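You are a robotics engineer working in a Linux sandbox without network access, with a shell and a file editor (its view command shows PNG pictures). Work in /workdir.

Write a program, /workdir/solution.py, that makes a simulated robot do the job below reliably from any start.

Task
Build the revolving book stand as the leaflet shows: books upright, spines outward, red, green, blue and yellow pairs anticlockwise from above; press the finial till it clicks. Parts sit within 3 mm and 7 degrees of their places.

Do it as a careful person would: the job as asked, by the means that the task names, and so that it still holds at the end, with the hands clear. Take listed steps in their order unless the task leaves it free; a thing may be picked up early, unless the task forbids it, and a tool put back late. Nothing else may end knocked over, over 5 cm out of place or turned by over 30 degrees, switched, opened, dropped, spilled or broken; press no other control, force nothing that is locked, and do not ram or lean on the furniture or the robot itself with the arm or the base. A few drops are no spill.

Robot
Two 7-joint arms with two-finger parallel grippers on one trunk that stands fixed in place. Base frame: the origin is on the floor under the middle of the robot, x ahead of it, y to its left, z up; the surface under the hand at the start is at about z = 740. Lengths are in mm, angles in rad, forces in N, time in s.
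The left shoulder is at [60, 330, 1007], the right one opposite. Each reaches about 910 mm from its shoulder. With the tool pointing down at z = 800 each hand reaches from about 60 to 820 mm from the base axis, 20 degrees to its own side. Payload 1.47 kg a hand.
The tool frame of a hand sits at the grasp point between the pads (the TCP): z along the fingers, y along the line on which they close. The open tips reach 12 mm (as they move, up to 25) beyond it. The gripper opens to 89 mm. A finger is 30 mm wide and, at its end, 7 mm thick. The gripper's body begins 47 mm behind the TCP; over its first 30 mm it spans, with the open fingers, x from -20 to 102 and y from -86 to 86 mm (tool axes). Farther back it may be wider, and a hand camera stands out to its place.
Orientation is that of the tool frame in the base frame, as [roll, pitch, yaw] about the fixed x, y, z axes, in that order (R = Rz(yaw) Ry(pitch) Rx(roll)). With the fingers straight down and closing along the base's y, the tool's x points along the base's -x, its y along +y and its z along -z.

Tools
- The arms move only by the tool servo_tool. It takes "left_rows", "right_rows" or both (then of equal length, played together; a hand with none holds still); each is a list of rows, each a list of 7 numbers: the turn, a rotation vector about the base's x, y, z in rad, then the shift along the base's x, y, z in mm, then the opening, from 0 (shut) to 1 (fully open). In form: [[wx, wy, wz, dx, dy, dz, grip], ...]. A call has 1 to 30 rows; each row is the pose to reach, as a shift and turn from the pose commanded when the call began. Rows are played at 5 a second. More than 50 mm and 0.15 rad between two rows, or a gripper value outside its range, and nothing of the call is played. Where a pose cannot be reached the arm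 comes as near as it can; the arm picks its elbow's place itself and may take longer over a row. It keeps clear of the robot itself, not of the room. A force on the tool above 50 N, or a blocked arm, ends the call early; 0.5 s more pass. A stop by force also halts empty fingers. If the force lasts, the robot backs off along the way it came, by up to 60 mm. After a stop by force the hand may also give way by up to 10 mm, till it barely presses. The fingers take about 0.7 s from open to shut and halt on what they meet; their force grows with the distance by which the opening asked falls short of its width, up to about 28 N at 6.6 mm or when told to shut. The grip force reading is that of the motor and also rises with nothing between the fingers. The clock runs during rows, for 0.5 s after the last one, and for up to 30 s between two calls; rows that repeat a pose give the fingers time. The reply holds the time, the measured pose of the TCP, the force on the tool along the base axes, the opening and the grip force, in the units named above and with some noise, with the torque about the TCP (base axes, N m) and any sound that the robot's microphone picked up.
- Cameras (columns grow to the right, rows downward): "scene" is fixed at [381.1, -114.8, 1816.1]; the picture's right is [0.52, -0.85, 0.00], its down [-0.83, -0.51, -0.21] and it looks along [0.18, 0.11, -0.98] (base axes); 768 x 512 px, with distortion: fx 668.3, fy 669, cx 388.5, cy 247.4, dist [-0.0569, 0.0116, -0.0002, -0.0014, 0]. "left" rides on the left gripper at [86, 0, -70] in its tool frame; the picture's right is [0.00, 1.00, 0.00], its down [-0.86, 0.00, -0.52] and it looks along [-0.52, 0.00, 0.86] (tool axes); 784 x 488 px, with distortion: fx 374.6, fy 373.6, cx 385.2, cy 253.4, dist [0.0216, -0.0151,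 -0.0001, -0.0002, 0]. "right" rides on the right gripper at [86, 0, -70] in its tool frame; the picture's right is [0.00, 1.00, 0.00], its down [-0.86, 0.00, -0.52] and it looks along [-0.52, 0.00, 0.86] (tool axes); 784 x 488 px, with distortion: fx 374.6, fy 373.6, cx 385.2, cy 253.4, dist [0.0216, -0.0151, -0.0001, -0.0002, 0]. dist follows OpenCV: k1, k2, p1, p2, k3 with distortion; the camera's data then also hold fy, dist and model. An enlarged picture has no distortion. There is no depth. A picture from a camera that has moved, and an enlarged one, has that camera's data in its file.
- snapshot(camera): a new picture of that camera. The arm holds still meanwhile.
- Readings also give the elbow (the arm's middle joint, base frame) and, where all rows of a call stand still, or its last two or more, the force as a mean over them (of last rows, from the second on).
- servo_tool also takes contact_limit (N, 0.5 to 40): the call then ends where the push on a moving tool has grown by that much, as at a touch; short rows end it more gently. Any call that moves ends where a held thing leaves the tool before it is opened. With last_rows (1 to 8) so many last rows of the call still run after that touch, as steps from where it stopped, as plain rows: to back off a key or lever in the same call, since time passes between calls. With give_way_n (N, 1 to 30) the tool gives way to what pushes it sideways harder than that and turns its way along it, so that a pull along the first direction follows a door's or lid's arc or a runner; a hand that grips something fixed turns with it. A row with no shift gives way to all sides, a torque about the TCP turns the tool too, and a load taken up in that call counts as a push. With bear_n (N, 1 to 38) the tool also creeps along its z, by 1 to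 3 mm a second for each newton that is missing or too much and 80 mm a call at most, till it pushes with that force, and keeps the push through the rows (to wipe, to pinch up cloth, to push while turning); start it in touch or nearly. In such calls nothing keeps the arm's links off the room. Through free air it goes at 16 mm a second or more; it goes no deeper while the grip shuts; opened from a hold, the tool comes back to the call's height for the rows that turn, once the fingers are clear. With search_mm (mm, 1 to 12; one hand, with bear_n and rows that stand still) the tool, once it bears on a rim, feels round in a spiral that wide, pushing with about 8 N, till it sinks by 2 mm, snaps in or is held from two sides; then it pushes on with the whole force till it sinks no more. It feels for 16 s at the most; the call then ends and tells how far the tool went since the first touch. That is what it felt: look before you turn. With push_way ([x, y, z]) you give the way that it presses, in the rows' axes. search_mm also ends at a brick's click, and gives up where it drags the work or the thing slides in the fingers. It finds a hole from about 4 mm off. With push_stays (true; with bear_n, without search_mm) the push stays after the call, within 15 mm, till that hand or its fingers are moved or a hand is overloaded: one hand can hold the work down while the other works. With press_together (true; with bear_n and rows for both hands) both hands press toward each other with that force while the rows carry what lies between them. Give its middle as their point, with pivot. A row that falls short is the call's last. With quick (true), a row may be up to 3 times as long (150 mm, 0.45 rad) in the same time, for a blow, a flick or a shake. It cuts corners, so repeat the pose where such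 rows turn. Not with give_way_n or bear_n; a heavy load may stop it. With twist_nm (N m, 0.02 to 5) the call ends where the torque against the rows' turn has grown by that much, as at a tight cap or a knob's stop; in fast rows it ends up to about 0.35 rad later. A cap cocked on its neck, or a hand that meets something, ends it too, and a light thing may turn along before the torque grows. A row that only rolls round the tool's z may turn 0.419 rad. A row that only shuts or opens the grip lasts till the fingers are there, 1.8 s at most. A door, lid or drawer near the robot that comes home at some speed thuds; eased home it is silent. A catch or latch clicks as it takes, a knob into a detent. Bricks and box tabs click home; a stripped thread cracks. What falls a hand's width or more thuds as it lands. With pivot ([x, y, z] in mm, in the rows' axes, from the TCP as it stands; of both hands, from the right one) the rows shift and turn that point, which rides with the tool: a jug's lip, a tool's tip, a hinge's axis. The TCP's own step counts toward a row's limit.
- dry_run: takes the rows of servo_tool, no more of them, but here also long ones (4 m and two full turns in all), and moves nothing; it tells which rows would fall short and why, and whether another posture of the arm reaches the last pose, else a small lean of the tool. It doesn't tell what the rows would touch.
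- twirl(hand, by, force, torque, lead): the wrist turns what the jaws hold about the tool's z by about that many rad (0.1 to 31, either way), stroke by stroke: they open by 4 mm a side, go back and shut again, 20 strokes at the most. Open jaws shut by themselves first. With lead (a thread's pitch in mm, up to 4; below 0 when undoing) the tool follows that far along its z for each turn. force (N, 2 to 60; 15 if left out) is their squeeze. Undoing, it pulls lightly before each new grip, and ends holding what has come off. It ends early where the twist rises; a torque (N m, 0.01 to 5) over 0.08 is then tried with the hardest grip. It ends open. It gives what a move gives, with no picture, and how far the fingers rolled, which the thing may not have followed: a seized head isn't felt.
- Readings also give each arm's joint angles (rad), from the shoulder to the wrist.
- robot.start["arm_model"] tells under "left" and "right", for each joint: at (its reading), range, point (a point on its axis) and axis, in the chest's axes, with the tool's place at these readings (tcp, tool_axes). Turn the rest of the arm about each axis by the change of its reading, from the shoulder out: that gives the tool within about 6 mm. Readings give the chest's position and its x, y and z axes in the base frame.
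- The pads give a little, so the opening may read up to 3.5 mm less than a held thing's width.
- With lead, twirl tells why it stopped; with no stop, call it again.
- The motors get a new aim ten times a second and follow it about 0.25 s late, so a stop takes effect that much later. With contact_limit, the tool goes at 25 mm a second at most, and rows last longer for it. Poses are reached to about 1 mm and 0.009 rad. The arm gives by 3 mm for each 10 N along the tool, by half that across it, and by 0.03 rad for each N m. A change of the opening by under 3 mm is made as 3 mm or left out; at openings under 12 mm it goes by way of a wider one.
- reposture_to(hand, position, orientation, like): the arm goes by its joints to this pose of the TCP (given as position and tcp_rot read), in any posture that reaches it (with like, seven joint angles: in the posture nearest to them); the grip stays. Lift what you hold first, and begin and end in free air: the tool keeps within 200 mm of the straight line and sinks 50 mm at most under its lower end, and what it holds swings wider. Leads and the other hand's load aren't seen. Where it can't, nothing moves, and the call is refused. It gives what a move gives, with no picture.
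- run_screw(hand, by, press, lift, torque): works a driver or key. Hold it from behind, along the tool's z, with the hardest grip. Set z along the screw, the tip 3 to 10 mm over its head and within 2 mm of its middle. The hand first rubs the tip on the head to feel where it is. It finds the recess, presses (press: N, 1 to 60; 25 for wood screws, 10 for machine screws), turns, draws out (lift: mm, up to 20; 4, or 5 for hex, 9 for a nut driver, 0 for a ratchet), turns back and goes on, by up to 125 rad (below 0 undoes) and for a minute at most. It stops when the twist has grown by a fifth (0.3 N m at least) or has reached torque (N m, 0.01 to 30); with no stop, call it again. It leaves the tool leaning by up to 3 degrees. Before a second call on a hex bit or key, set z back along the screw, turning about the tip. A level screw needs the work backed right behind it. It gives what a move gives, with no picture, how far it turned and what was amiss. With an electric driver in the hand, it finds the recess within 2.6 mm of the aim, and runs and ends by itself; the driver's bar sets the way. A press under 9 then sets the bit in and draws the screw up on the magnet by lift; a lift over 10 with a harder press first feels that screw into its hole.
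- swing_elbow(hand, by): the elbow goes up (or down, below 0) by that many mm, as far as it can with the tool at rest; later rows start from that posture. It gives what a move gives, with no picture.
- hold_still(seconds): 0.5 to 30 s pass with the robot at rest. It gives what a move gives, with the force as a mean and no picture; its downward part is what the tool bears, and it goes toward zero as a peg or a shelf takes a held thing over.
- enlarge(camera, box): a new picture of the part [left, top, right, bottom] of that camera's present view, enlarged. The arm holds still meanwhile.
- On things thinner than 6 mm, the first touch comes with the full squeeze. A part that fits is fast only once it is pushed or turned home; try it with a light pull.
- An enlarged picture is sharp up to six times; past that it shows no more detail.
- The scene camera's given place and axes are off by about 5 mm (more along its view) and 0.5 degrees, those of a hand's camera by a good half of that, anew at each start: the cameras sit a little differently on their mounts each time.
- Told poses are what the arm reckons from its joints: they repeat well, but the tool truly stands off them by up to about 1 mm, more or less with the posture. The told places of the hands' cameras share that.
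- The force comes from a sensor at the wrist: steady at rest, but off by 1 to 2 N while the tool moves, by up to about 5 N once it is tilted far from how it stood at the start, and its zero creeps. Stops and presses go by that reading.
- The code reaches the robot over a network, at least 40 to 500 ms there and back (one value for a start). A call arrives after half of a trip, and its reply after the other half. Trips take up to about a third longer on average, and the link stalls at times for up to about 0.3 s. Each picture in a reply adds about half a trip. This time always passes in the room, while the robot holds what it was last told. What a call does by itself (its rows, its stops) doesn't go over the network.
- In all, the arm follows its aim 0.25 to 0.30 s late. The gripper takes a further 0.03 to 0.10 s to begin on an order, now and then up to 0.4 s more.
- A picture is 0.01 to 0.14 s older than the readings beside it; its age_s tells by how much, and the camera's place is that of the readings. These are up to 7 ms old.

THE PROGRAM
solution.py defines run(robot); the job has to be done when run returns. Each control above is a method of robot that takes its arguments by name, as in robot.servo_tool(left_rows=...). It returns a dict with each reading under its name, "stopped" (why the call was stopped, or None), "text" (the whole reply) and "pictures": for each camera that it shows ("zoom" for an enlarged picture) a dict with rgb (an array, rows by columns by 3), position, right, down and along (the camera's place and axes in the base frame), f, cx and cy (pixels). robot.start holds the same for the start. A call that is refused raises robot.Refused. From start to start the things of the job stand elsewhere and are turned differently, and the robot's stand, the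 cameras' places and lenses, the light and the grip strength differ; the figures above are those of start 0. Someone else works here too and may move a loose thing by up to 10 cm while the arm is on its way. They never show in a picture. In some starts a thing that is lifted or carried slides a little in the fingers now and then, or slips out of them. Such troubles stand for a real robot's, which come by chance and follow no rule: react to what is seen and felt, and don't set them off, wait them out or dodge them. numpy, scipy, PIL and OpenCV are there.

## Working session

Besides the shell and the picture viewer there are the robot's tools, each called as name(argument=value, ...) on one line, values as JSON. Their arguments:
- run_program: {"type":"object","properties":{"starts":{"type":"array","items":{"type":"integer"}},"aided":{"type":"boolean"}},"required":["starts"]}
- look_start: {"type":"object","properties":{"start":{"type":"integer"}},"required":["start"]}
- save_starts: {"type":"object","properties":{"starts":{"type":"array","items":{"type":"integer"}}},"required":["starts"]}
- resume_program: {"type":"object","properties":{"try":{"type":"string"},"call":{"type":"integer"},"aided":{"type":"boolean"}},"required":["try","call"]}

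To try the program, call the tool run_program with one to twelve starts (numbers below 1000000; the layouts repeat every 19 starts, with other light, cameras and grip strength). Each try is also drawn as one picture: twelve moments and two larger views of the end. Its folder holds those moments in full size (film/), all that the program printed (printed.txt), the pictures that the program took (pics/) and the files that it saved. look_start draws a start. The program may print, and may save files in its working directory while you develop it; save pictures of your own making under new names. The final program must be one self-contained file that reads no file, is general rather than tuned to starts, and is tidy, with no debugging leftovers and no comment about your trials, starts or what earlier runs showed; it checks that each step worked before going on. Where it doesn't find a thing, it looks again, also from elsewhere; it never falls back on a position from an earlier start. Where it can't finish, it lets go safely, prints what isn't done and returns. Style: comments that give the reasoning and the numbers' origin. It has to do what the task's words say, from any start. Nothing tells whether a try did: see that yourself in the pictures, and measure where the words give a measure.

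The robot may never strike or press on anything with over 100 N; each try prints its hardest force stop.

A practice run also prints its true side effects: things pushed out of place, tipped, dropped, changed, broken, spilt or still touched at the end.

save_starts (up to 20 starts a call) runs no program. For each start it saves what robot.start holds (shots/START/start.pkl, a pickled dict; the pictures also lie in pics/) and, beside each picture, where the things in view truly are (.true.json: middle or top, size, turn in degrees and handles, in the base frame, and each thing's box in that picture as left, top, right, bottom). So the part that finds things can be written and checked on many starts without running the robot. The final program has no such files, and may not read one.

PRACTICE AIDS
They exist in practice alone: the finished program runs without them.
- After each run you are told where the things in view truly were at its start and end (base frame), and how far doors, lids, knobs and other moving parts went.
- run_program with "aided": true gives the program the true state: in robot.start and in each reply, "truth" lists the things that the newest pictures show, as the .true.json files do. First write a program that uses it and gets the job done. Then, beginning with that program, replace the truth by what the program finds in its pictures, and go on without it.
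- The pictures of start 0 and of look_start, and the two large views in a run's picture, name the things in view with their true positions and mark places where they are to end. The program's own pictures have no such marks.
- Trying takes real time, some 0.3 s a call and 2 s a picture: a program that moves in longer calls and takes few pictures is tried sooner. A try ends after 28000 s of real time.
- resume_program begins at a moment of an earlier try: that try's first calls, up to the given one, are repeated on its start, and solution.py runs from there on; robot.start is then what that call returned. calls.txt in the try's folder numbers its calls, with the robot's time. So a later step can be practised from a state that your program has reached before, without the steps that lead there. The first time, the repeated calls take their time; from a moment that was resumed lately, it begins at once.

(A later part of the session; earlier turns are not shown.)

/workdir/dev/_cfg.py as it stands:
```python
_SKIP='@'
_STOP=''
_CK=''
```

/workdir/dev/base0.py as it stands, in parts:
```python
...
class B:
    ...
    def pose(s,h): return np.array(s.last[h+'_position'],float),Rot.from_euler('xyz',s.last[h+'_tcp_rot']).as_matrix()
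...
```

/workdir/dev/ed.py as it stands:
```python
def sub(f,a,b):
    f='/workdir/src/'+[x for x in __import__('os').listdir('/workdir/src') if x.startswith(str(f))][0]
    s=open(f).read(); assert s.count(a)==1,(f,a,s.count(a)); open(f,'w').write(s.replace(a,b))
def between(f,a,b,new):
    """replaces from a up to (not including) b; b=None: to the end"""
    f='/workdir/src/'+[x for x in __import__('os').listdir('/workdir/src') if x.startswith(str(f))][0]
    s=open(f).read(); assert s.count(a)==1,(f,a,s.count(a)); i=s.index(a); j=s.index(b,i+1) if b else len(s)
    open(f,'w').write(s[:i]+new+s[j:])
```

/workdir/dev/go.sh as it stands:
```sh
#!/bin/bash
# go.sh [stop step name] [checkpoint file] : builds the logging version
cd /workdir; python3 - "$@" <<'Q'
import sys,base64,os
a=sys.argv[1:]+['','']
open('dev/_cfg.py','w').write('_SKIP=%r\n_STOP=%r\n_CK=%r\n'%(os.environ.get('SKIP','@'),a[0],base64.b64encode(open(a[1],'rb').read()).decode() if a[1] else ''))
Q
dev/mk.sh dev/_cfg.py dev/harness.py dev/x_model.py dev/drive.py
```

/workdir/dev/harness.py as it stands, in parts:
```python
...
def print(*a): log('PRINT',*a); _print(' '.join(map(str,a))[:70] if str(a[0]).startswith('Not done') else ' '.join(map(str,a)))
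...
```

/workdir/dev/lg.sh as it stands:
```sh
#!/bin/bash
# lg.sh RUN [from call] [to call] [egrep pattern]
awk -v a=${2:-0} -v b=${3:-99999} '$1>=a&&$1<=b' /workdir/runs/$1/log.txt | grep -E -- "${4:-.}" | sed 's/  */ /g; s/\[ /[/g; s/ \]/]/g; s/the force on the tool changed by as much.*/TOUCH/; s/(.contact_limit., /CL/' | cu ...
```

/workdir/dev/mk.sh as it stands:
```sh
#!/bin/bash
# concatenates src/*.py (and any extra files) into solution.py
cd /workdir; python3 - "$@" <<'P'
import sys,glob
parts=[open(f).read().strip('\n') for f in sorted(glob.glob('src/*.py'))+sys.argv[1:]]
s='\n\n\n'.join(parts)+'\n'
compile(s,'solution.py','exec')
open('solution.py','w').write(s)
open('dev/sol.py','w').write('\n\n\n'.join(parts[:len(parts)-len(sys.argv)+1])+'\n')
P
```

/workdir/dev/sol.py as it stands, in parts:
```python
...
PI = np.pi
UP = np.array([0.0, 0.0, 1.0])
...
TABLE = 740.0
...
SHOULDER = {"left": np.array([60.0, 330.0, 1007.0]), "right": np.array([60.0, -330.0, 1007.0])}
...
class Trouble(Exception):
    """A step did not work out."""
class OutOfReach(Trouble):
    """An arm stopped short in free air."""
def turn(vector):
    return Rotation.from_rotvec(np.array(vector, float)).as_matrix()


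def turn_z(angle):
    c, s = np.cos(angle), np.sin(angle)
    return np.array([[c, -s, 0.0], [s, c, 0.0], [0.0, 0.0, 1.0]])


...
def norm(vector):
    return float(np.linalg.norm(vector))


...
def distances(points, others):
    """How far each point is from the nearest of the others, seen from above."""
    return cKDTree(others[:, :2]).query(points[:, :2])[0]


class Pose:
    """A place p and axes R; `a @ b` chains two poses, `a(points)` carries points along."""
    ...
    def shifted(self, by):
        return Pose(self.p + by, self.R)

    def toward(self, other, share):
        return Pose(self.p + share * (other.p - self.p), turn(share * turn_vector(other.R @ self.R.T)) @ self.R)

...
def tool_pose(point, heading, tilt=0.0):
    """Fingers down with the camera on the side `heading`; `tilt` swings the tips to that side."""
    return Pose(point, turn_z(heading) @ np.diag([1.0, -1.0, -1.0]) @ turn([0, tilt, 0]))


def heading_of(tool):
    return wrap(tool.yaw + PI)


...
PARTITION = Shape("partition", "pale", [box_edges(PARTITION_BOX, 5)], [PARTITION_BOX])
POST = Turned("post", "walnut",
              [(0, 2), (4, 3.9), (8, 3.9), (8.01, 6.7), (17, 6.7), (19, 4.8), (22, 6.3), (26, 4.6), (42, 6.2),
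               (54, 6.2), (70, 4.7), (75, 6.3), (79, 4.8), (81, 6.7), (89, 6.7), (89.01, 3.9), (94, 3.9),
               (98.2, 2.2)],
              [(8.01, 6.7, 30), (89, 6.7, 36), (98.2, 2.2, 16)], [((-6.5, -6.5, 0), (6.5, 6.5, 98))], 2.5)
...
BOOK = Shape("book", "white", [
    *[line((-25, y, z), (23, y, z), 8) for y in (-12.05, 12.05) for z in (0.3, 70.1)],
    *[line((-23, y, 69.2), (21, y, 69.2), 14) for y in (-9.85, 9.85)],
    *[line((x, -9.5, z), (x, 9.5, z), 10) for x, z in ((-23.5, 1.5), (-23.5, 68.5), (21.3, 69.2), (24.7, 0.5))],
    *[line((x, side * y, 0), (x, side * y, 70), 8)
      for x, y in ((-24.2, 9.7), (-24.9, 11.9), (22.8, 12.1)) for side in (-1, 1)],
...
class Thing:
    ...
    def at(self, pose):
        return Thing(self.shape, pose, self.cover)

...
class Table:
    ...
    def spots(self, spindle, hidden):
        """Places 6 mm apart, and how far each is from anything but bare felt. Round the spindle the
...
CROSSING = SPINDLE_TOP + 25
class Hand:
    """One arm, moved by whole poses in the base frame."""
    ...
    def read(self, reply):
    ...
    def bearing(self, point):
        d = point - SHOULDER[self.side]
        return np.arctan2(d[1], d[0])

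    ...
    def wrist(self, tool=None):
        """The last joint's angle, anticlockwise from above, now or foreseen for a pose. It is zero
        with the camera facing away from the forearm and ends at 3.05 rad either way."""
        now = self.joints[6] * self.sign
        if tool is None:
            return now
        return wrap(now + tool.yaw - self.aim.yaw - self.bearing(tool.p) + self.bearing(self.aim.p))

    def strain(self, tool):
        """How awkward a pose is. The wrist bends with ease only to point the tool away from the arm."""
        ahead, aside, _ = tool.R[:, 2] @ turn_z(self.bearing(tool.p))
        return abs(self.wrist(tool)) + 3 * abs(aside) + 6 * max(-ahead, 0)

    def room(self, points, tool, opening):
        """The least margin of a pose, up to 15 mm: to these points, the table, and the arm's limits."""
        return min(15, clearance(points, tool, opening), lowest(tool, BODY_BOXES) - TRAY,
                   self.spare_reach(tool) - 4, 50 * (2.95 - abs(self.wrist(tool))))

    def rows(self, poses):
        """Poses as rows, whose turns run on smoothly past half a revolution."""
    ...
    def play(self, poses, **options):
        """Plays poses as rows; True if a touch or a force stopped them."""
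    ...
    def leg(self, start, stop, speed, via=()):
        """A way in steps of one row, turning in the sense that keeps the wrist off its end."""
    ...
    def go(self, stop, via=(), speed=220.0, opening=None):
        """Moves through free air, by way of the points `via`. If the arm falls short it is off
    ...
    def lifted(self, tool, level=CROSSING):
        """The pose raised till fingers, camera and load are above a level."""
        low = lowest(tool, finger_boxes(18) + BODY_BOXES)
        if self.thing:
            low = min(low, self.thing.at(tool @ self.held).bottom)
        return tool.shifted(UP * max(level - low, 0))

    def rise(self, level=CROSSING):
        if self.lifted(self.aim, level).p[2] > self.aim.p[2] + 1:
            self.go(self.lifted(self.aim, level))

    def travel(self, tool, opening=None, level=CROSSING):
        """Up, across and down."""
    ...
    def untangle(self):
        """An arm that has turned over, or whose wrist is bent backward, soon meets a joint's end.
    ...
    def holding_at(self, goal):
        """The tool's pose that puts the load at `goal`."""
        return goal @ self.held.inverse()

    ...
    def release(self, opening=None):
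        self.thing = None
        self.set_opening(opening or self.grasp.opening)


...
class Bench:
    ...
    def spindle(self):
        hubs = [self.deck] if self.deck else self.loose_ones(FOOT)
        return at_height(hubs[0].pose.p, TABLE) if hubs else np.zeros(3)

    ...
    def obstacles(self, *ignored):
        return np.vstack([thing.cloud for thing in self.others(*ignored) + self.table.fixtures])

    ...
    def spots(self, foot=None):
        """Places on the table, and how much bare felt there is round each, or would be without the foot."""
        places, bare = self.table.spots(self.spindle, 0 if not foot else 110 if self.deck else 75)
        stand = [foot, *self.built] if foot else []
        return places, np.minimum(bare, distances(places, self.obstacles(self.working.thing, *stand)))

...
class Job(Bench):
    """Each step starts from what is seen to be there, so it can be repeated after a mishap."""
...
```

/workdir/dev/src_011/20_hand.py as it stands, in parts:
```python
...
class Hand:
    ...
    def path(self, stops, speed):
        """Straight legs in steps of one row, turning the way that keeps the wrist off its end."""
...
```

```bash
cd /workdir && W=170 dev/lg.sh 068_start229 585 760 ' \. |PRINT|REFUSED|PICK|DRY|STAGE' | cut -c1-175 | sed -E 's/ F \[[^]]*\]//' | head -150
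```

```text
586 0 DRY 7 [-0.3 -0.2 -2. 8. -352.4 -131.1 0.1] every row is in reach
587 0 DRY 7 [-0.3 -0.2 -2. 8. -352.4 -131.1 0.1] every row is in reach
588 1006 . r ser 16 [-37.1 -344.4 -1.9] -> [246.0, -563.9, 946.2] o 58.50 j357 [-0.54 -0.36 -1.78 1.16] 
589 1007 . r swi 1 [0 0 0] -> [246.1, -563.0, 945.8] o 58.50 j357 [-0.19 -0.12 -2. 1.1] 
591 1007 DRY 4 [-0.4 0.2 -0. 45.5 -8.3 -129.2 0.7] every row is in reach
592 1007 DRY 4 [-0.4 0.2 -0. 45.5 -8.3 -129.2 0.7] every row is in reach
593 1011 . r ser 3 [42.3 -16.4 -0.1] -> [288.9, -579.6, 945.7] o 58.50 j357 [-0.18 -0.08 -1.96 1.06] 
594 1012 . r ser 4 [-0. 0. -91.9] -> [288.3, -579.7, 854.0] o 58.50 j357 [-0.22 -0.08 -1.97 0.74] 
596 1012 DRY 4 [-0.4 0.2 -0. 3.9 7.7 -36.1 0.7] every row is in reach
597 1012 DRY 4 [-0.4 0.2 -0. 3.9 7.7 -36.1 0.7] every row is in reach
597 1012 PICK green book [285.91 -588.43 740.] yaw 158.73 lean [-0. -0.] up [-0. -0. 1.] bottom 740.00 grasp [292.33 -571.95 817.89] yaw -111.27 lean [-9.08 -23.91] w 50.
598 1016 . r ser 4 [0. 0. 92.] -> [288.6, -579.7, 945.9] o 58.50 j357 [-0.17 -0.08 -1.96 1.05] 
599 1018 . r ser 5 [3.8 7.7 4.] -> [292.1, -572.3, 950.2] o 58.50 j357 [0.14 -0.45 -1.53 0.97] 
600 1019 . r swi 1 [0 0 0] -> [292.2, -572.3, 950.3] o 58.50 j357 [0.14 -0.45 -1.53 0.97] 
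601 1024 . r ser 20 [0.1 0.1 -99.6] CL5) -> [292.5, -571.9, 850.0] o 58.50 j357 [0.17 -0.66 -1.29 0.66] 
602 1025 . r ser 1 [-0. -0. -5.] CL5) -> [292.7, -572.0, 845.2] o 58.50 j357 [0.17 -0.67 -1.27 0.65] 
603 1027 . r ser 6 [-0. -0. -27.5] CL5) -> [292.4, -571.6, 817.9] o 58.50 j357 [0.19 -0.79 -1.16 0.58] 
604 1029 . r ser 1 [0. 0. 0.] -> [292.5, -571.7, 818.0] o 50.10 j357 [0.19 -0.79 -1.15 0.57] 
606 1031 . r ser 2 [-0. 0. 4.] -> [292.5, -571.6, 822.0] o 50.10 j357 [0.18 -0.77 -1.17 0.58] 
607 1032 . r ser 2 [-0. 0. 8.] -> [292.5, -571.7, 829.7] o 50.10 j357 [0.18 -0.74 -1.21 0.61] 
608 1034 . r ser 3 [-0. 0. 16.] -> [292.6, -571.4, 845.6] o 50.10 j357 [0.16 -0.67 -1.27 0.65] 
609 1034 DRY 9 [0.1 -1.9 -1.7 1.9 -56.1 -76.2 0.] every row is in reach
610 1040 . r ser 5 [0. 0. 152.3] -> [292.0, -571.1, 998.6] o 50.10 j357 [0.13 -0.41 -1.6 1.11] 
611 1042 . r swi 1 [0 0 0] -> [292.0, -571.1, 998.3] o 50.10 j357 [0.13 -0.41 -1.6 1.11] 
612 1047 . r ser 20 [1.9 -56.2 -47.6] -> [294.7, -628.3, 950.3] o 50.10 j357 [1.09 2.66 -1.84 0.26] 
613 1048 . r ser 1 [0. 0. 0.] -> [294.2, -627.5, 950.8] o 50.10 j357 [1.09 2.66 -1.84 0.25] 
614 1050 . r swi 1 [0 0 0] -> [294.5, -628.5, 950.9] o 50.10 j357 [0.76 3.03 -2.5 0.18] 
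615 1055 . r ser 20 [0. -0. -98.1] CL6) -> [294.1, -628.0, 852.4] o 50.10 j357 [1.72 3.06 -1.72 0.54] 
616 1058 . r ser 12 [0. -0. -58.9] CL6) -> [294.6, -628.0, 793.0] o 50.10 j357 [2.35 3.06 -0.79 0.59] 
617 1060 . r ser 2 [0. -0. -2.] -> [294.7, -628.0, 791.7] o 50.10 j357 [2.36 3.06 -0.77 0.59] 
618 1061 . r ser 1 [-0.3 -0. 0.] -> [294.6, -628.1, 791.8] o 50.10 j357 [2.36 3.06 -0.77 0.59] 
619 1062 . r ser 7 [0. 0. -9.] CL3) -> [294.6, -628.1, 791.8] o 50.10 j357 [2.36 3.06 -0.77 0.59] 
620 1064 . r ser 4 [0. 0. -18.] CL6) -> [294.6, -628.1, 791.8] o 50.10 j357 [2.36 3.06 -0.77 0.59] 
621 1065 . r ser 19 [0. 0. -26.] CL3) -> [294.6, -628.1, 791.8] o 50.10 j357 [2.36 3.06 -0.77 0.59] 
622 1066 . r ser 1 [0. 0. 0.] -> [294.6, -628.1, 791.9] o 59.10 j357 [2.36 3.06 -0.77 0.59] 
623 1068 . r ser 4 [0. 0. 30.] -> [293.8, -628.4, 821.6] o 59.10 j357 [2.24 2.97 -0.82 0.63] 
624 1071 . r ser 10 [0.2 0.6 -52.9] CL8) -> [294.1, -627.7, 790.4] o 59.10 j357 [2.37 3.05 -0.76 0.58] 
624 1071 PRINT stage the right arm fell short of its aim
625 1072 . r ser 5 [0. 0. 155.] -> [294.2, -628.0, 854.2] o 59.10 j357 [2.11 2.82 -0.79 0.66] 
626 1073 . r ser 6 [-0.1 0.3 91.2] CL8) -> [294.2, -628.1, 853.8] o 59.10 j357 [2.12 2.82 -0.79 0.66] 
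628 1075 . r ser 4 [0. 0. 91.6] -> [294.2, -628.1, 853.8] o 59.10 j357 [2.12 2.82 -0.79 0.66] 
629 1076 . r ser 6 [0. 0. 91.6] CL8) -> [294.2, -628.1, 853.8] o 59.10 j357 [2.12 2.82 -0.79 0.66] 
631 1078 . r ser 4 [0. 0. 91.6] -> [294.2, -628.1, 853.8] o 59.10 j357 [2.12 2.82 -0.79 0.66] 
632 1079 . r ser 6 [0. 0. 91.6] CL8) -> [294.2, -628.1, 853.8] o 59.10 j357 [2.12 2.82 -0.79 0.66] 
634 1081 . r ser 4 [0. 0. 91.6] -> [294.2, -628.1, 853.8] o 59.10 j357 [2.12 2.82 -0.79 0.66] 
635 1082 . r ser 6 [0. 0. 91.6] CL8) -> [294.2, -628.1, 853.8] o 59.10 j357 [2.12 2.82 -0.79 0.66] 
637 1082 DRY 6 [1.3 0.8 0.1 78.4 291.1 -37.2 0.7] right hand would fall short: row 1, 2, 3, 4, 5, 6 (row 1: the arm would meet the robot's body; short by 92.0 mm and 0.0 
638 1082 DRY 6 [1.3 0.8 0.1 81.9 286.2 -37.2 0.7] right hand would fall short: row 1, 2, 3, 4, 5, 6 (row 1: the arm would meet the robot's body; short by 92.0 mm and 0.0 
639 1082 DRY 6 [1.3 0.8 0.1 78.4 291.1 -25.2 0.7] right hand would fall short: row 1, 2, 3, 4, 5, 6 (row 1: the arm would meet the robot's body; short by 92.0 mm and 0.0 
640 1082 DRY 6 [1.3 0.8 0.1 81.9 286.2 -25.2 0.7] right hand would fall short: row 1, 2, 3, 4, 5, 6 (row 1: the arm would meet the robot's body; short by 92.0 mm and 0.0 
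641 1082 DRY 6 [1.3 0.8 0.1 86.6 279.7 -25.2 0.7] right hand would fall short: row 1, 2, 3, 4, 5, 6 (row 1: the arm would meet the robot's body; short by 92.0 mm and 0.0 
642 1082 DRY 6 [1.3 0.8 0.1 78.4 291. -13.2 0.7] right hand would fall short: row 1, 2, 3, 4, 5, 6 (row 1: the arm would meet the robot's body; short by 92.0 mm and 0.0 r
643 1082 DRY 6 [1.3 0.8 0.1 81.9 286.2 -13.2 0.7] right hand would fall short: row 1, 2, 3, 4, 5, 6 (row 1: the arm would meet the robot's body; short by 92.0 mm and 0.0 
644 1082 DRY 6 [1.3 0.8 0.1 86.6 279.7 -13.2 0.7] right hand would fall short: row 1, 2, 3, 4, 5, 6 (row 1: the arm would meet the robot's body; short by 92.0 mm and 0.0 
645 1082 DRY 6 [1.3 0.8 0.1 86.6 279.7 -37.2 0.7] right hand would fall short: row 1, 2, 3, 4, 5, 6 (row 1: the arm would meet the robot's body; short by 92.0 mm and 0.0 
646 1082 DRY 6 [1.3 0.8 0.1 78.4 291.1 -37.2 0.7] right hand would fall short: row 1, 2, 3, 4, 5, 6 (row 1: the arm would meet the robot's body; short by 92.0 mm and 0.0 
647 1088 . r ser 4 [0. 0. 91.6] -> [294.2, -628.1, 853.8] o 59.10 j357 [2.12 2.82 -0.79 0.66] 
648 1089 . r ser 6 [0. 0. 91.6] CL8) -> [294.2, -628.1, 853.8] o 59.10 j357 [2.12 2.82 -0.79 0.66] 
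648 1089 PRINT stage the right arm fell short of its aim
649 1090 . r ser 4 [0. 0. 91.6] -> [294.2, -628.1, 853.8] o 59.10 j357 [2.12 2.82 -0.79 0.66] 
650 1091 . r ser 6 [0. 0. 91.6] CL8) -> [294.2, -628.1, 853.8] o 59.10 j357 [2.12 2.82 -0.79 0.66] 
652 1093 . r ser 4 [0. 0. 91.6] -> [294.2, -628.1, 853.8] o 59.10 j357 [2.12 2.82 -0.79 0.66] 
653 1094 . r ser 6 [0. 0. 91.6] CL8) -> [294.2, -628.1, 853.8] o 59.10 j357 [2.12 2.82 -0.79 0.66] 
655 1096 . r ser 4 [0. 0. 91.6] -> [294.2, -628.1, 853.8] o 59.10 j357 [2.12 2.82 -0.79 0.66] 
656 1097 . r ser 6 [0. 0. 91.6] CL8) -> [294.2, -628.1, 853.8] o 59.10 j357 [2.12 2.82 -0.79 0.66] 
658 1099 . r ser 4 [0. 0. 91.6] -> [294.2, -628.1, 853.8] o 59.10 j357 [2.12 2.82 -0.79 0.66] 
659 1100 . r ser 6 [0. 0. 91.6] CL8) -> [294.2, -628.1, 853.8] o 59.10 j357 [2.12 2.82 -0.79 0.66] 
661 1102 . r ser 4 [0. 0. 91.6] -> [294.2, -628.1, 853.8] o 59.10 j357 [2.12 2.82 -0.79 0.66] 
662 1103 . r ser 6 [0. 0. 91.6] CL8) -> [294.2, -628.1, 853.8] o 59.10 j357 [2.12 2.82 -0.79 0.66] 
662 1103 PRINT green book 1, attempt 1: the right arm fell short of its aim
663 1104 . r ser 4 [0. 0. 91.6] -> [294.2, -628.1, 853.8] o 59.10 j357 [2.12 2.82 -0.79 0.66] 
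664 1106 . r ser 6 [0. 0. 91.6] CL8) -> [294.2, -628.1, 853.8] o 59.10 j357 [2.12 2.82 -0.79 0.66] 
666 1107 . r ser 4 [0. 0. 91.6] -> [294.2, -628.1, 853.8] o 59.10 j357 [2.12 2.82 -0.79 0.66] 
667 1108 . r ser 6 [0. 0. 91.6] CL8) -> [294.2, -628.1, 853.8] o 59.10 j357 [2.12 2.82 -0.79 0.66] 
669 1110 . r ser 4 [0. 0. 91.6] -> [294.2, -628.1, 853.8] o 59.10 j357 [2.12 2.82 -0.79 0.66] 
670 1111 . r ser 6 [0. 0. 91.6] CL8) -> [294.2, -628.1, 853.8] o 59.10 j357 [2.12 2.82 -0.79 0.66] 
672 1113 . r ser 4 [0. 0. 91.6] -> [294.2, -628.1, 853.8] o 59.10 j357 [2.12 2.82 -0.79 0.66] 
673 1114 . r ser 6 [0. 0. 91.6] CL8) -> [294.2, -628.1, 853.8] o 59.10 j357 [2.12 2.82 -0.79 0.66] 
675 1116 . r ser 4 [0. 0. 91.6] -> [294.2, -628.1, 853.8] o 59.10 j357 [2.12 2.82 -0.79 0.66] 
676 1118 . r ser 6 [0. 0. 91.6] CL8) -> [294.2, -628.1, 853.8] o 59.10 j357 [2.12 2.82 -0.79 0.66] 
676 1118 PRINT green book 1, attempt 2: the right arm fell short of its aim
677 1119 . r ser 4 [0. 0. 91.6] -> [294.2, -628.1, 853.8] o 59.10 j357 [2.12 2.82 -0.79 0.66] 
678 1120 . r ser 6 [0. 0. 91.6] CL8) -> [294.2, -628.1, 853.8] o 59.10 j357 [2.12 2.82 -0.79 0.66] 
680 1122 . r ser 4 [0. 0. 91.6] -> [294.2, -628.1, 853.8] o 59.10 j357 [2.12 2.82 -0.79 0.66] 
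681 1123 . r ser 6 [0. 0. 91.6] CL8) -> [294.2, -628.1, 853.8] o 59.10 j357 [2.12 2.82 -0.79 0.66] 
683 1124 . r ser 4 [0. 0. 91.6] -> [294.2, -628.1, 853.8] o 59.10 j357 [2.12 2.82 -0.79 0.66] 
684 1126 . r ser 6 [0. 0. 91.6] CL8) -> [294.2, -628.1, 853.8] o 59.10 j357 [2.12 2.82 -0.79 0.66] 
686 1127 . r ser 4 [0. 0. 91.6] -> [294.2, -628.1, 853.8] o 59.10 j357 [2.12 2.82 -0.79 0.66] 
687 1129 . r ser 6 [0. 0. 91.6] CL8) -> [294.2, -628.1, 853.8] o 59.10 j357 [2.12 2.82 -0.79 0.66] 
689 1129 DRY 3 [0.1 0. -0. 16.4 -27.9 -84.8 0.7] right hand would fall short: row 1, 2, 3 (row 1: the arm would meet the robot's body; short by 92.0 mm and 0.0 rad; anoth
690 1129 DRY 3 [0.1 0. -0. 19.2 -33.2 -84.8 0.7] right hand would fall short: row 1, 2, 3 (row 1: the arm would meet the robot's body; short by 92.0 mm and 0.0 rad; anoth
691 1129 DRY 3 [0.1 0. -0. 19.2 -33.2 -89.4 0.7] right hand would fall short: row 1, 2, 3 (row 1: the arm would meet the robot's body; short by 92.0 mm and 0.0 rad; anoth
692 1129 DRY 3 [0.1 0. -0. 13.5 -22.7 -84.8 0.7] right hand would fall short: row 1, 2, 3 (row 1: the arm would meet the robot's body; short by 92.0 mm and 0.0 rad; anoth
693 1129 DRY 3 [0.1 0. -0. 16.4 -27.9 -89.4 0.7] right hand would fall short: row 1, 2, 3 (row 1: the arm would meet the robot's body; short by 92.0 mm and 0.0 rad; anoth
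694 1129 DRY 3 [0.3 0.2 -0. 7.7 -11.9 -86.9 0.7] right hand would fall short: row 1, 2, 3 (row 1: the arm would meet the robot's body; short by 92.0 mm and 0.0 rad; anoth
695 1129 DRY 3 [0.3 0.2 -0. 7.7 -11.8 -82.3 0.7] right hand would fall short: row 1, 2, 3 (row 1: the arm would meet the robot's body; short by 92.0 mm and 0.0 rad; anoth
696 1129 DRY 3 [0.1 0. -0. 13.6 -22.6 -72.8 0.7] right hand would fall short: row 1, 2, 3 (row 1: the arm would meet the robot's body; short by 92.0 mm and 0.0 rad; anoth
697 1129 DRY 3 [0.1 0. -0. 16.4 -27.9 -72.8 0.7] right hand would fall short: row 1, 2, 3 (row 1: the arm would meet the robot's body; short by 92.0 mm and 0.0 rad; anoth
698 1129 DRY 3 [0.1 0. -0. 10.7 -17.3 -72.8 0.7] right hand would fall short: row 1, 2, 3 (row 1: the arm would meet the robot's body; short by 92.0 mm and 0.0 rad; anoth
699 1129 DRY 3 [0.1 0. -0. 19.3 -33.2 -72.8 0.7] right hand would fall short: row 1, 2, 3 (row 1: the arm would meet the robot's body; short by 92.0 mm and 0.0 rad; anoth
700 1129 DRY 3 [0.1 0. -0. 10.7 -17.4 -84.8 0.7] right hand would fall short: row 1, 2, 3 (row 1: the arm would meet the robot's body; short by 92.0 mm and 0.0 rad; anoth
701 1129 DRY 11 [1.1 -2. -2.2 17.5 -30.1 -86.8 0.7] right hand would fall short: row 1, 2, 3, 4, 5, 6, 7, 8, 9, 10, 11 (row 1: the arm would meet the robot's body; short 
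702 1129 DRY 3 [0.1 0. -0. 13.5 -22.7 -89.4 0.7] right hand would fall short: row 1, 2, 3 (row 1: the arm would meet the robot's body; short by 92.0 mm and 0.0 rad; anoth
703 1129 DRY 3 [0.1 0. -0. 7.9 -12.1 -72.8 0.7] right hand would fall short: row 1, 2, 3 (row 1: the arm would meet the robot's body; short by 92.0 mm and 0.0 rad; anothe
704 1129 DRY 11 [1.1 -2. -2.2 20.4 -35.4 -86.8 0.7] right hand would fall short: row 1, 2, 3, 4, 5, 6, 7, 8, 9, 10, 11 (row 1: the arm would meet the robot's body; short 
705 1129 DRY 11 [1.1 -2. -2.2 14.7 -24.8 -86.8 0.7] right hand would fall short: row 1, 2, 3, 4, 5, 6, 7, 8, 9, 10, 11 (row 1: the arm would meet the robot's body; short 
706 1129 DRY 11 [1.1 -2. -2.2 17.6 -30.1 -82.1 0.7] right hand would fall short: row 1, 2, 3, 4, 5, 6, 7, 8, 9, 10, 11 (row 1: the arm would meet the robot's body; short 
707 1129 DRY 11 [1.1 -2. -2.2 14.7 -24.8 -82.1 0.7] right hand would fall short: row 1, 2, 3, 4, 5, 6, 7, 8, 9, 10, 11 (row 1: the arm would meet the robot's body; short 
708 1129 DRY 11 [1.1 -2. -2.2 20.4 -35.4 -82.1 0.7] right hand would fall short: row 1, 2, 3, 4, 5, 6, 7, 8, 9, 10, 11 (row 1: the arm would meet the robot's body; short 
709 1129 DRY 3 [0.1 0. -0. 16.4 -27.9 -84.8 0.7] right hand would fall short: row 1, 2, 3 (row 1: the arm would meet the robot's body; short by 92.0 mm and 0.0 rad; anoth
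710 1140 . r ser 4 [0. 0. 91.6] -> [294.2, -628.1, 853.8] o 59.10 j357 [2.12 2.82 -0.79 0.66] 
711 1141 . r ser 6 [0. 0. 91.6] CL8) -> [294.2, -628.1, 853.8] o 59.10 j357 [2.12 2.82 -0.79 0.66] 
711 1141 PRINT green book 1, attempt 3: the right arm fell short of its aim
712 1142 . r ser 4 [0. 0. 91.6] -> [294.2, -628.1, 853.8] o 59.10 j357 [2.12 2.82 -0.79 0.66] 
713 1143 . r ser 6 [0. 0. 91.6] CL8) -> [294.2, -628.1, 853.8] o 59.10 j357 [2.12 2.82 -0.79 0.66] 
715 1145 . r ser 4 [0. 0. 91.6] -> [294.2, -628.1, 853.8] o 59.10 j357 [2.12 2.82 -0.79 0.66] 
716 1146 . r ser 6 [0. 0. 91.6] CL8) -> [294.2, -628.1, 853.8] o 59.10 j357 [2.12 2.82 -0.79 0.66] 
718 1148 . r ser 4 [0. 0. 91.6] -> [294.2, -628.1, 853.8] o 59.10 j357 [2.12 2.82 -0.79 0.66] 
719 1149 . r ser 6 [0. 0. 91.6] CL8) -> [294.2, -628.1, 853.8] o 59.10 j357 [2.12 2.82 -0.79 0.66] 
721 1151 . r ser 4 [0. 0. 91.6] -> [294.2, -628.1, 853.8] o 59.10 j357 [2.12 2.82 -0.79 0.66] 
722 1152 . r ser 6 [0. 0. 91.6] CL8) -> [294.2, -628.1, 853.8] o 59.10 j357 [2.12 2.82 -0.79 0.66] 
724 1152 DRY 3 [0.3 0.2 -0. 7.1 -12.5 -88.2 0.7] right hand would fall short: row 1, 2, 3 (row 1: the arm would meet the robot's body; short by 92.0 mm and 0.0 rad; anoth
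725 1152 DRY 3 [0.3 0.2 -0. 7.1 -12.5 -83. 0.7] right hand would fall short: row 1, 2, 3 (row 1: the arm would meet the robot's body; short by 92.0 mm and 0.0 rad; anothe
726 1152 DRY 3 [0.1 0. -0. 13. -23.3 -73.6 0.7] right hand would fall short: row 1, 2, 3 (row 1: the arm would meet the robot's body; short by 92.0 mm and 0.0 rad; anothe
727 1152 DRY 3 [0.1 0. -0. 18.7 -33.9 -73.6 0.7] right hand would fall short: row 1, 2, 3 (row 1: the arm would meet the robot's body; short by 92.0 mm and 0.0 rad; anoth
728 1152 DRY 11 [1.1 -2. -2.2 16.9 -30.8 -88.1 0.7] right hand would fall short: row 1, 2, 3, 4, 5, 6, 7, 8, 9, 10, 11 (row 1: the arm would meet the robot's body; short 
729 1152 DRY 3 [0.1 0. -0. 10.1 -18. -73.6 0.7] right hand would fall short: row 1, 2, 3 (row 1: the arm would meet the robot's body; short by 92.0 mm and 0.0 rad; anothe
730 1152 DRY 11 [1.1 -2. -2.2 14.1 -25.5 -88.1 0.7] right hand would fall short: row 1, 2, 3, 4, 5, 6, 7, 8, 9, 10, 11 (row 1: the arm would meet the robot's body; short 
731 1152 DRY 11 [1.1 -2. -2.2 19.8 -36.1 -88.1 0.7] right hand would fall short: row 1, 2, 3, 4, 5, 6, 7, 8, 9, 10, 11 (row 1: the arm would meet the robot's body; short 
732 1152 DRY 11 [1.1 -2. -2.2 16.9 -30.8 -82.9 0.7] right hand would fall short: row 1, 2, 3, 4, 5, 6, 7, 8, 9, 10, 11 (row 1: the arm would meet the robot's body; short 
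733 1152 DRY 3 [0.1 0. -0. 7.3 -12.7 -73.6 0.7] right hand would fall short: row 1, 2, 3 (row 1: the arm would meet the robot's body; short by 92.0 mm and 0.0 rad; anothe
734 1152 DRY 11 [1.1 -2. -2.2 14.1 -25.5 -82.9 0.7] right hand would fall short: row 1, 2, 3, 4, 5, 6, 7, 8, 9, 10, 11 (row 1: the arm would meet the robot's body; short 
735 1152 DRY 11 [1.1 -2. -2.2 19.8 -36.1 -82.9 0.7] right hand would fall short: row 1, 2, 3, 4, 5, 6, 7, 8, 9, 10, 11 (row 1: the arm would meet the robot's body; short 
736 1152 DRY 11 [1.1 -2. -2.2 22.6 -41.4 -88.1 0.7] right hand would fall short: row 1, 2, 3, 4, 5, 6, 7, 8, 9, 10, 11 (row 1: the arm would meet the robot's body; short 
737 1152 DRY 3 [0.1 0. -0. 3.4 -5.7 -85.6 0.7] right hand would fall short: row 1, 2, 3 (row 1: the arm would meet the robot's body; short by 92.0 mm and 0.0 rad; another
738 1152 DRY 11 [1.1 -2. -2.2 10.3 -18.5 -88.1 0.7] right hand would fall short: row 1, 2, 3, 4, 5, 6, 7, 8, 9, 10, 11 (row 1: the arm would meet the robot's body; short 
739 1152 DRY 11 [1.1 -2. -2.2 22.6 -41.4 -82.9 0.7] right hand would fall short: row 1, 2, 3, 4, 5, 6, 7, 8, 9, 10, 11 (row 1: the arm would meet the robot's body; short 
740 1152 DRY 3 [0.1 0. -0. 3.5 -5.7 -73.6 0.7] right hand would fall short: row 1, 2, 3 (row 1: the arm would meet the robot's body; short by 92.0 mm and 0.0 rad; another
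741 1152 DRY 3 [0.3 0.2 -0. 7.2 -12.5 -71. 0.7] right hand would fall short: row 1, 2, 3 (row 1: the arm would meet the robot's body; short by 92.0 mm and 0.0 rad; anothe
742 1152 DRY 11 [1.1 -2. -2.2 10.3 -18.5 -82.9 0.7] right hand would fall short: row 1, 2, 3, 4, 5, 6, 7, 8, 9, 10, 11 (row 1: the arm would meet the robot's body; short 
743 1152 DRY 3 [0.1 0. -0. 15.8 -28.6 -85.6 0.7] right hand would fall short: row 1, 2, 3 (row 1: the arm would meet the robot's body; short by 92.0 mm and 0.0 rad; anoth
744 1152 DRY 3 [0.3 0.2 -0. 7.1 -12.5 -88.2 0.7] right hand would fall short: row 1, 2, 3 (row 1: the arm would meet the robot's body; short by 92.0 mm and 0.0 rad; anoth
745 1163 . r ser 4 [0. 0. 91.6] -> [294.2, -628.1, 853.8] o 59.10 j357 [2.12 2.82 -0.79 0.66] 
746 1164 . r ser 6 [0. 0. 91.6] CL8) -> [294.2, -628.1, 853.8] o 59.10 j357 [2.12 2.82 -0.79 0.66] 
746 1164 PRINT green book 1, attempt 4: the right arm fell short of its aim
747 1165 . r ser 4 [0. 0. 91.6] -> [294.2, -628.1, 853.8] o 59.10 j357 [2.12 2.82 -0.79 0.66] 
748 1166 . r ser 6 [0. 0. 91.6] CL8) -> [294.2, -628.1, 853.8] o 59.10 j357 [2.12 2.82 -0.79 0.66] 
750 1168 . r ser 4 [0. 0. 91.6] -> [294.2, -628.1, 853.8] o 59.10 j357 [2.12 2.82 -0.79 0.66] 
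751 1169 . r ser 6 [0. 0. 91.6] CL8) -> [294.2, -628.1, 853.8] o 59.10 j357 [2.12 2.82 -0.79 0.66] 
753 1171 . r ser 4 [0. 0. 91.6] -> [294.2, -628.1, 853.8] o 59.10 j357 [2.12 2.82 -0.79 0.66] 
```

```bash
cd /workdir && grep -a "^627 \|^637 " runs/068_start229/log.txt | cut -c1-420; cat > dev/x_exp.py <<'P'
def run(robot):
    h=Hand.__new__(Hand); h.robot,h.side,h.sign,h.thing,h.clicked,h.stuck,h.asked_opening=robot,'right',-1,None,False,False,59
    h.read(robot.start); h.aim=h.pose
    print(h.joints,robot.start['right_elbow'],h.pose.R[:,2].round(2))
    def dry(t):
        return robot.dry_run(right_rows=h.rows(h.leg(h.aim,t,220)).tolist())['text']
    out=[]
    for share in (0,0.3,0.6,1):
        t=h.lifted(h.aim.toward(tool_pose(h.aim.p,heading_of(h.aim)),share))
        out.append((share,''.join('-' if 'fall short' in dry(t.shifted(turn_z(h.bearing(t.p))@np.array(d))) else 'Y' for d in ([0,0,0],[50,0,0],[-50,0,0],[0,50,0],[0,-50,0]))))
    for yaw in (-0.8,-0.3,0.3,0.8):
        t=h.lifted(Pose(h.aim.p,turn_z(yaw)@h.aim.R)); out.append((yaw,'fall short' not in dry(t)))
    print(out)
    t=h.lifted(h.aim.toward(tool_pose(h.aim.p,heading_of(h.aim)),1))
    print(dry(t)[:300])
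    h.play(h.leg(h.aim,t,100)); print(h.pose.p,h.joints); h.aim=h.pose
    h.untangle(); print(h.pose.p,h.joints)
P
dev/mk.sh dev/x_exp.py
```

```text
637 1082 DRY 6 [  1.3   0.8   0.1  78.4 291.1 -37.2   0.7] right hand would fall short: row 1, 2, 3, 4, 5, 6 (row 1: the arm would meet the robot's body; short by 92.0 mm and 0.0 rad; another posture of the ar
```

resume_program(try="068_start229", call=626)

```text
start 229: the program crashed; ended at 1087 s after 28 calls; force stops 0; side effects: none; picture: runs/069_start229/film.png
truly, at the start (base frame, mm): weighted foot middle [374.0, -179.0, 818.0], turned 20.0 degrees; bearing ring middle [479.0, 15.0, 752.0], turned -72.0 degrees; lower deck middle [513.0, 170.0, 795.0], turned -86.0 degrees; top deck middle [347.0, 158.0, 759.0], turned -86.0 degrees; partition middle [311.0, 7.0, 792.0], turned -86.0 degrees; turned post middle [322.0, -337.0, 799.0], turned -89.0 degrees; miniature book middle [498.0, -389.0, 783.0], turned -86.0 degrees; miniature book middle [604.0, -557.0, 775.0], turned -155.0 degrees; partition middle [353.0, 10.0, 792.0], turned -86.0 degrees; turned post middle [323.0, -393.0, 799.0], turned -89.0 degrees; miniature book middle [370.0, -334.0, 783.0], turned 35.0 degrees; miniature book middle [285.0, -589.0, 775.0], turned -111.0 degrees; partition middle [395.0, 13.0, 792.0], turned -86.0 degrees; turned post middle [324.0, -449.0, 799.0], turned -89.0 degrees; miniature book middle [477.0, -490.0, 783.0], turned 45.0 degrees; miniature book middle [497.0, -331.0, 783.0], turned -91.0 degrees
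truly, at the end (base frame, mm): weighted foot middle [376.0, -172.0, 818.0], turned 19.0 degrees; lower deck middle [377.0, -172.0, 814.0], turned -85.0 degrees; top deck middle [347.0, 158.0, 759.0], turned -86.0 degrees; partition middle [333.0, -162.0, 815.0], turned -176.0 degrees; turned post middle [447.0, -232.0, 822.0], turned -130.0 degrees; miniature book middle [335.0, -215.0, 816.0], turned -86.0 degrees; miniature book middle [333.0, -183.0, 816.0], turned -86.0 degrees; partition middle [387.0, -128.0, 816.0], turned 95.0 degrees; turned post middle [436.0, -102.0, 822.0], turned -62.0 degrees; miniature book middle [370.0, -334.0, 783.0], turned 35.0 degrees; miniature book middle [313.0, -662.0, 752.0], turned 53.0 degrees; partition middle [367.0, -217.0, 815.0], turned -86.0 degrees; turned post middle [307.0, -112.0, 821.0], turned 51.0 degrees; miniature book middle [477.0, -490.0, 783.0], turned 45.0 degrees; miniature book middle [497.0, -331.0, 783.0], turned -91.0 degrees; partition middle [421.0, -182.0, 816.0], turned 5.0 degrees
[-1.66  -1.716  2.117  2.957  2.824  0.661 -0.785] [130.1, -48.9, 938.0] [ 0.45 -0.78 -0.43]
[(0, '-----'), (0.3, '-----'), (0.6, '-----'), (1, '-----'), (-0.8, True), (-0.3, False), (0.3, False), (0.8, False)]
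right hand would fall short: row 1, 2, 3, 4, 5, 6, 7, 8, 9 (row 1: the arm would meet the robot's body; short by 10.0 mm and 0.122 rad; another posture of the arm reaches the last pose)
[ 294.3 -627.9  853.7] [-1.66  -1.716  2.117  2.957  2.824  0.661 -0.785]
Traceback (most recent call last):
  File "solution.py", line 2610, in run
    h.untangle(); print(h.pose.p,h.joints)
    ~~~~~~~~~~^^
  File "solution.py", line 1159, in untangle
    self.rise()
    ~~~~~~~~~^^
  File "solution.py", line 1142, in rise
    self.go(self.lifted(self.aim, level))
    ~~~~~~~^^^^^^^^^^^^^^^^^^^^^^^^^^^^^^
  File "solution.py", line 1123, in go
    raise OutOfReach(f"the {self.side} arm fell short of its aim")
<run_path>.OutOfReach: the right arm fell short of its aim
```

```bash
cd /workdir && python3 - <<'P'
import sys; sys.path.insert(0,'dev')
from ed import sub
sub('20','''    def reaches(self, tool):
''','''    def can_play(self, poses):
        return "fall short" not in self.robot.dry_run(**{f"{self.side}_rows": self.rows(poses).tolist()})["text"]

    def reaches(self, tool):
''')
sub('20','''        rows = self.rows([start, *self.leg(start, self.lifted(tool), 220)[::-3][::-1], tool])
        return "fall short" not in self.robot.dry_run(**{f"{self.side}_rows": rows.tolist()})["text"]
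''','''        return self.can_play([start, *self.leg(start, self.lifted(tool), 220)[::-3][::-1], tool])
''')
sub('20','''        self.stuck = True
        raise OutOfReach(f"the {self.side} arm fell short of its aim")

    def feel(self, tool, speed, limit):
        """Moves until the push has grown by `limit`; True if it did."""
        return self.play(self.leg(self.aim, tool, speed), contact_limit=limit)
''','''        raise self.fell_short()

    def fell_short(self):
        self.aim, self.stuck = self.pose, True
        return OutOfReach(f"the {self.side} arm fell short of its aim")

    def feel(self, tool, speed, limit):
        """Moves until the push has grown by `limit`; True if it did."""
        touched = self.play(self.leg(self.aim, tool, speed), contact_limit=limit)
        if not touched and norm(self.pose.p - self.aim.p) > 8:    # more than the arm gives under such a push
            raise self.fell_short()
        return touched
''')
sub('20','''    def rise(self, level=CROSSING):
        if self.lifted(self.aim, level).p[2] > self.aim.p[2] + 1:
            self.go(self.lifted(self.aim, level))
''','''    def rise(self, level=CROSSING):
        """An arm that has stuck with its elbow against the trunk comes up only if the hand turns meanwhile."""
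        if self.lifted(self.aim, level).p[2] > self.aim.p[2] + 1:
            for by in (0, -0.8, 0.8, -1.6, 1.6) if self.stuck else ():
                end = self.lifted(Pose(self.aim.p, turn_z(by) @ self.aim.R), level)
                if self.can_play(self.leg(self.aim, end, 220)):
                    self.feel(end, 25, 6)
                    break
            self.go(self.lifted(self.aim, level))
''')
sub('20','''        The roll of the upper arm and of the forearm, zero with the elbow upright, tell of that."""
        upper, fore = abs(self.joints[[2, 4]])
        if (upper > 0.6 or fore > 0.3) and upper < PI / 2:
''','''        The roll of the upper arm and of the forearm, zero with the elbow upright, tell of that.
        Past a quarter turn, raising the elbow would only roll them on toward their ends."""
        upper, fore = abs(self.joints[[2, 4]])
        if (upper > 0.6 or fore > 0.3) and max(upper, fore) < PI / 2:
''')
P
cat > dev/x_exp.py <<'P'
def run(robot):
    h=Hand.__new__(Hand); h.robot,h.side,h.sign,h.thing,h.clicked,h.stuck,h.asked_opening=robot,'right',-1,None,False,True,59
    h.read(robot.start); h.aim=h.pose
    h.rise(); print(h.pose.p,h.joints)
    h.travel(tool_pose([400,-400,950],0.)); print(h.pose.p,h.joints)
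P
dev/mk.sh dev/x_exp.py
```

```text
(no output)
```

resume_program(try="068_start229", call=626)

```text
start 229: the program ran to its end; ended at 1095 s after 8 calls; force stops 0; side effects: none; picture: runs/070_start229/film.png
truly, at the start (base frame, mm): weighted foot middle [374.0, -179.0, 818.0], turned 20.0 degrees; bearing ring middle [479.0, 15.0, 752.0], turned -72.0 degrees; lower deck middle [513.0, 170.0, 795.0], turned -86.0 degrees; top deck middle [347.0, 158.0, 759.0], turned -86.0 degrees; partition middle [311.0, 7.0, 792.0], turned -86.0 degrees; turned post middle [322.0, -337.0, 799.0], turned -89.0 degrees; miniature book middle [498.0, -389.0, 783.0], turned -86.0 degrees; miniature book middle [604.0, -557.0, 775.0], turned -155.0 degrees; partition middle [353.0, 10.0, 792.0], turned -86.0 degrees; turned post middle [323.0, -393.0, 799.0], turned -89.0 degrees; miniature book middle [370.0, -334.0, 783.0], turned 35.0 degrees; miniature book middle [285.0, -589.0, 775.0], turned -111.0 degrees; partition middle [395.0, 13.0, 792.0], turned -86.0 degrees; turned post middle [324.0, -449.0, 799.0], turned -89.0 degrees; miniature book middle [477.0, -490.0, 783.0], turned 45.0 degrees; miniature book middle [497.0, -331.0, 783.0], turned -91.0 degrees
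truly, at the end (base frame, mm): weighted foot middle [376.0, -172.0, 818.0], turned 19.0 degrees; lower deck middle [377.0, -172.0, 814.0], turned -85.0 degrees; top deck middle [347.0, 158.0, 759.0], turned -86.0 degrees; partition middle [333.0, -162.0, 815.0], turned -176.0 degrees; turned post middle [447.0, -232.0, 822.0], turned -130.0 degrees; miniature book middle [335.0, -215.0, 816.0], turned -86.0 degrees; miniature book middle [333.0, -183.0, 816.0], turned -86.0 degrees; partition middle [387.0, -128.0, 816.0], turned 95.0 degrees; turned post middle [436.0, -102.0, 822.0], turned -62.0 degrees; miniature book middle [370.0, -334.0, 783.0], turned 35.0 degrees; miniature book middle [313.0, -662.0, 752.0], turned 53.0 degrees; partition middle [367.0, -217.0, 815.0], turned -86.0 degrees; turned post middle [307.0, -112.0, 821.0], turned 51.0 degrees; miniature book middle [477.0, -490.0, 783.0], turned 45.0 degrees; miniature book middle [497.0, -331.0, 783.0], turned -91.0 degrees; partition middle [421.0, -182.0, 816.0], turned 5.0 degrees
[ 294.1 -627.4  945. ] [-2.334 -0.578  2.058  2.379  2.213 -0.803 -0.735]
[ 399.7 -399.6  949.9] [-0.695 -0.447  0.452  2.48   0.213  1.077 -0.382]
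```

```bash
cd /workdir && python3 - <<'P'
import sys; sys.path.insert(0,'dev')
from ed import sub
sub('20','''                if self.can_play(self.leg(self.aim, end, 220)):
''','''                if abs(self.wrist() + by) < PI and self.can_play([end]):
''')
P
cat > dev/x_stress.py <<'P'
_rng=np.random.default_rng(len(_CK)%1000)
_carry=Job.carry
_done=set()
_att2=Job.attempt
_CUR=['']
def _attempt3(s,name,hand,step):
    _CUR[0]=name
    return _att2(s,name,hand,step)
Job.attempt=_attempt3
def _carry2(s,h,goal):
    t=h.thing
    first=_CUR[0] not in _done; _done.add(_CUR[0])
    if first and _rng.random()<{BOOK:0.85,POST:0.6,PARTITION:0.5}[t.shape] and h.aim.R[2,2]<-0.99:
        places,bare=s.spots()
        ok=places[(bare>55)&(distances(places,s.spindle[None])>160)&(distances(places,SHOULDER[h.side][None])<600)&(places[:,0]>350)]
        for _ in range(200 if len(ok) else 0):
            lean=[0.5*_rng.choice([-1,1]),0,0] if t.shape is BOOK else [0.25,0,0]
            if t.shape is BOOK and _rng.random()<0.25: lean=[0,0.72*_rng.choice([-1,1]),0]
            pose=Pose(ok[_rng.integers(len(ok))],turn_z(_rng.uniform(0,6.28))@turn(lean))
            pose=pose.shifted(UP*(TABLE+4-t.at(pose).bottom)); tool=h.holding_at(pose)
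            if h.room(s.obstacles(t),tool,89)>8 and h.strain(tool)<3.5:
                h.travel(tool); h.release(89); h.play([h.aim]*3); h.rise()
                raise Trouble('staged')
    return _carry(s,h,goal)
Job.carry=_carry2
P
for s in 221 223 226 229 230; do grep -a "STEP \(partition 1\|post 1\)" runs/065_start$s/log.txt | tr '\n' ' '; echo $s; done
cat > dev/stress.sh <<'P'
#!/bin/bash
cd /workdir; dev/go.sh "checking the posts" $1; dev/mk.sh dev/_cfg.py dev/harness.py dev/x_model.py dev/drive.py dev/x_stress.py
P
chmod +x dev/stress.sh; dev/stress.sh runs/065_start229/ck_388.pkl
```

```text
154 318 STEP partition 1 279 529 STEP post 1 221
179 326 STEP partition 1 309 509 STEP post 1 223
161 294 STEP partition 1 281 473 STEP post 1 226
153 310 STEP partition 1 388 687 STEP post 1 229
139 234 STEP partition 1 260 393 STEP post 1 230
```

resume_program(try="065_start229", call=388)

```text
start 229: the program ran to its end; ended at 3306 s after 1375 calls; force stops 0; side effects: none; picture: runs/071_start229/film.png
truly, at the start (base frame, mm): weighted foot middle [374.0, -179.0, 818.0], turned 20.0 degrees; bearing ring middle [479.0, 15.0, 752.0], turned -72.0 degrees; lower deck middle [513.0, 170.0, 795.0], turned -86.0 degrees; top deck middle [347.0, 158.0, 759.0], turned -86.0 degrees; partition middle [311.0, 7.0, 792.0], turned -86.0 degrees; turned post middle [322.0, -337.0, 799.0], turned -89.0 degrees; miniature book middle [498.0, -389.0, 783.0], turned -86.0 degrees; miniature book middle [604.0, -557.0, 775.0], turned -155.0 degrees; partition middle [353.0, 10.0, 792.0], turned -86.0 degrees; turned post middle [323.0, -393.0, 799.0], turned -89.0 degrees; miniature book middle [370.0, -334.0, 783.0], turned 35.0 degrees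; miniature book middle [285.0, -589.0, 775.0], turned -111.0 degrees; partition middle [395.0, 13.0, 792.0], turned -86.0 degrees; turned post middle [324.0, -449.0, 799.0], turned -89.0 degrees; miniature book middle [477.0, -490.0, 783.0], turned 45.0 degrees; miniature book middle [497.0, -331.0, 783.0], turned -91.0 degrees
truly, at the end (base frame, mm): weighted foot middle [376.0, -172.0, 818.0], turned 19.0 degrees; lower deck middle [376.0, -172.0, 813.0], turned -85.0 degrees; top deck middle [347.0, 158.0, 759.0], turned -86.0 degrees; partition middle [332.0, -160.0, 816.0], turned -175.0 degrees; turned post middle [435.0, -101.0, 821.0], turned -61.0 degrees; miniature book middle [332.0, -185.0, 816.0], turned -85.0 degrees; miniature book middle [335.0, -215.0, 816.0], turned -85.0 degrees; partition middle [383.0, -128.0, 816.0], turned 95.0 degrees; turned post middle [317.0, -242.0, 821.0], turned 57.0 degrees; miniature book middle [388.0, -216.0, 816.0], turned 5.0 degrees; miniature book middle [420.0, -213.0, 816.0], turned 5.0 degrees; partition middle [367.0, -217.0, 815.0], turned -85.0 degrees; turned post middle [447.0, -231.0, 821.0], turned -84.0 degrees; miniature book middle [418.0, -129.0, 816.0], turned 95.0 degrees; miniature book middle [420.0, -160.0, 816.0], turned 95.0 degrees; partition middle [420.0, -182.0, 815.0], turned 5.0 degrees
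post 1, attempt 1: staged
post 3, attempt 1: staged
post 3, attempt 2: the post does not sit in its place
post 4, attempt 1: the right arm fell short of its aim
red book 1, attempt 1: the right arm met something
red book 1, attempt 2: the red book slipped out of the fingers
red book 2, attempt 1: staged
green book 1, attempt 1: staged
green book 2, attempt 1: the green book slipped out of the fingers
green book 2, attempt 2: staged
green book 2, attempt 3: the book is not where it was seen
green book 2, attempt 4: no green book is in sight
green book 2, attempt 5: no green book is in sight
blue book 1, attempt 1: staged
blue book 2, attempt 1: the book is not where it was seen
yellow book 1, attempt 1: staged
yellow book 2, attempt 1: staged
yellow book 2, attempt 2: no yellow book is in sight
```

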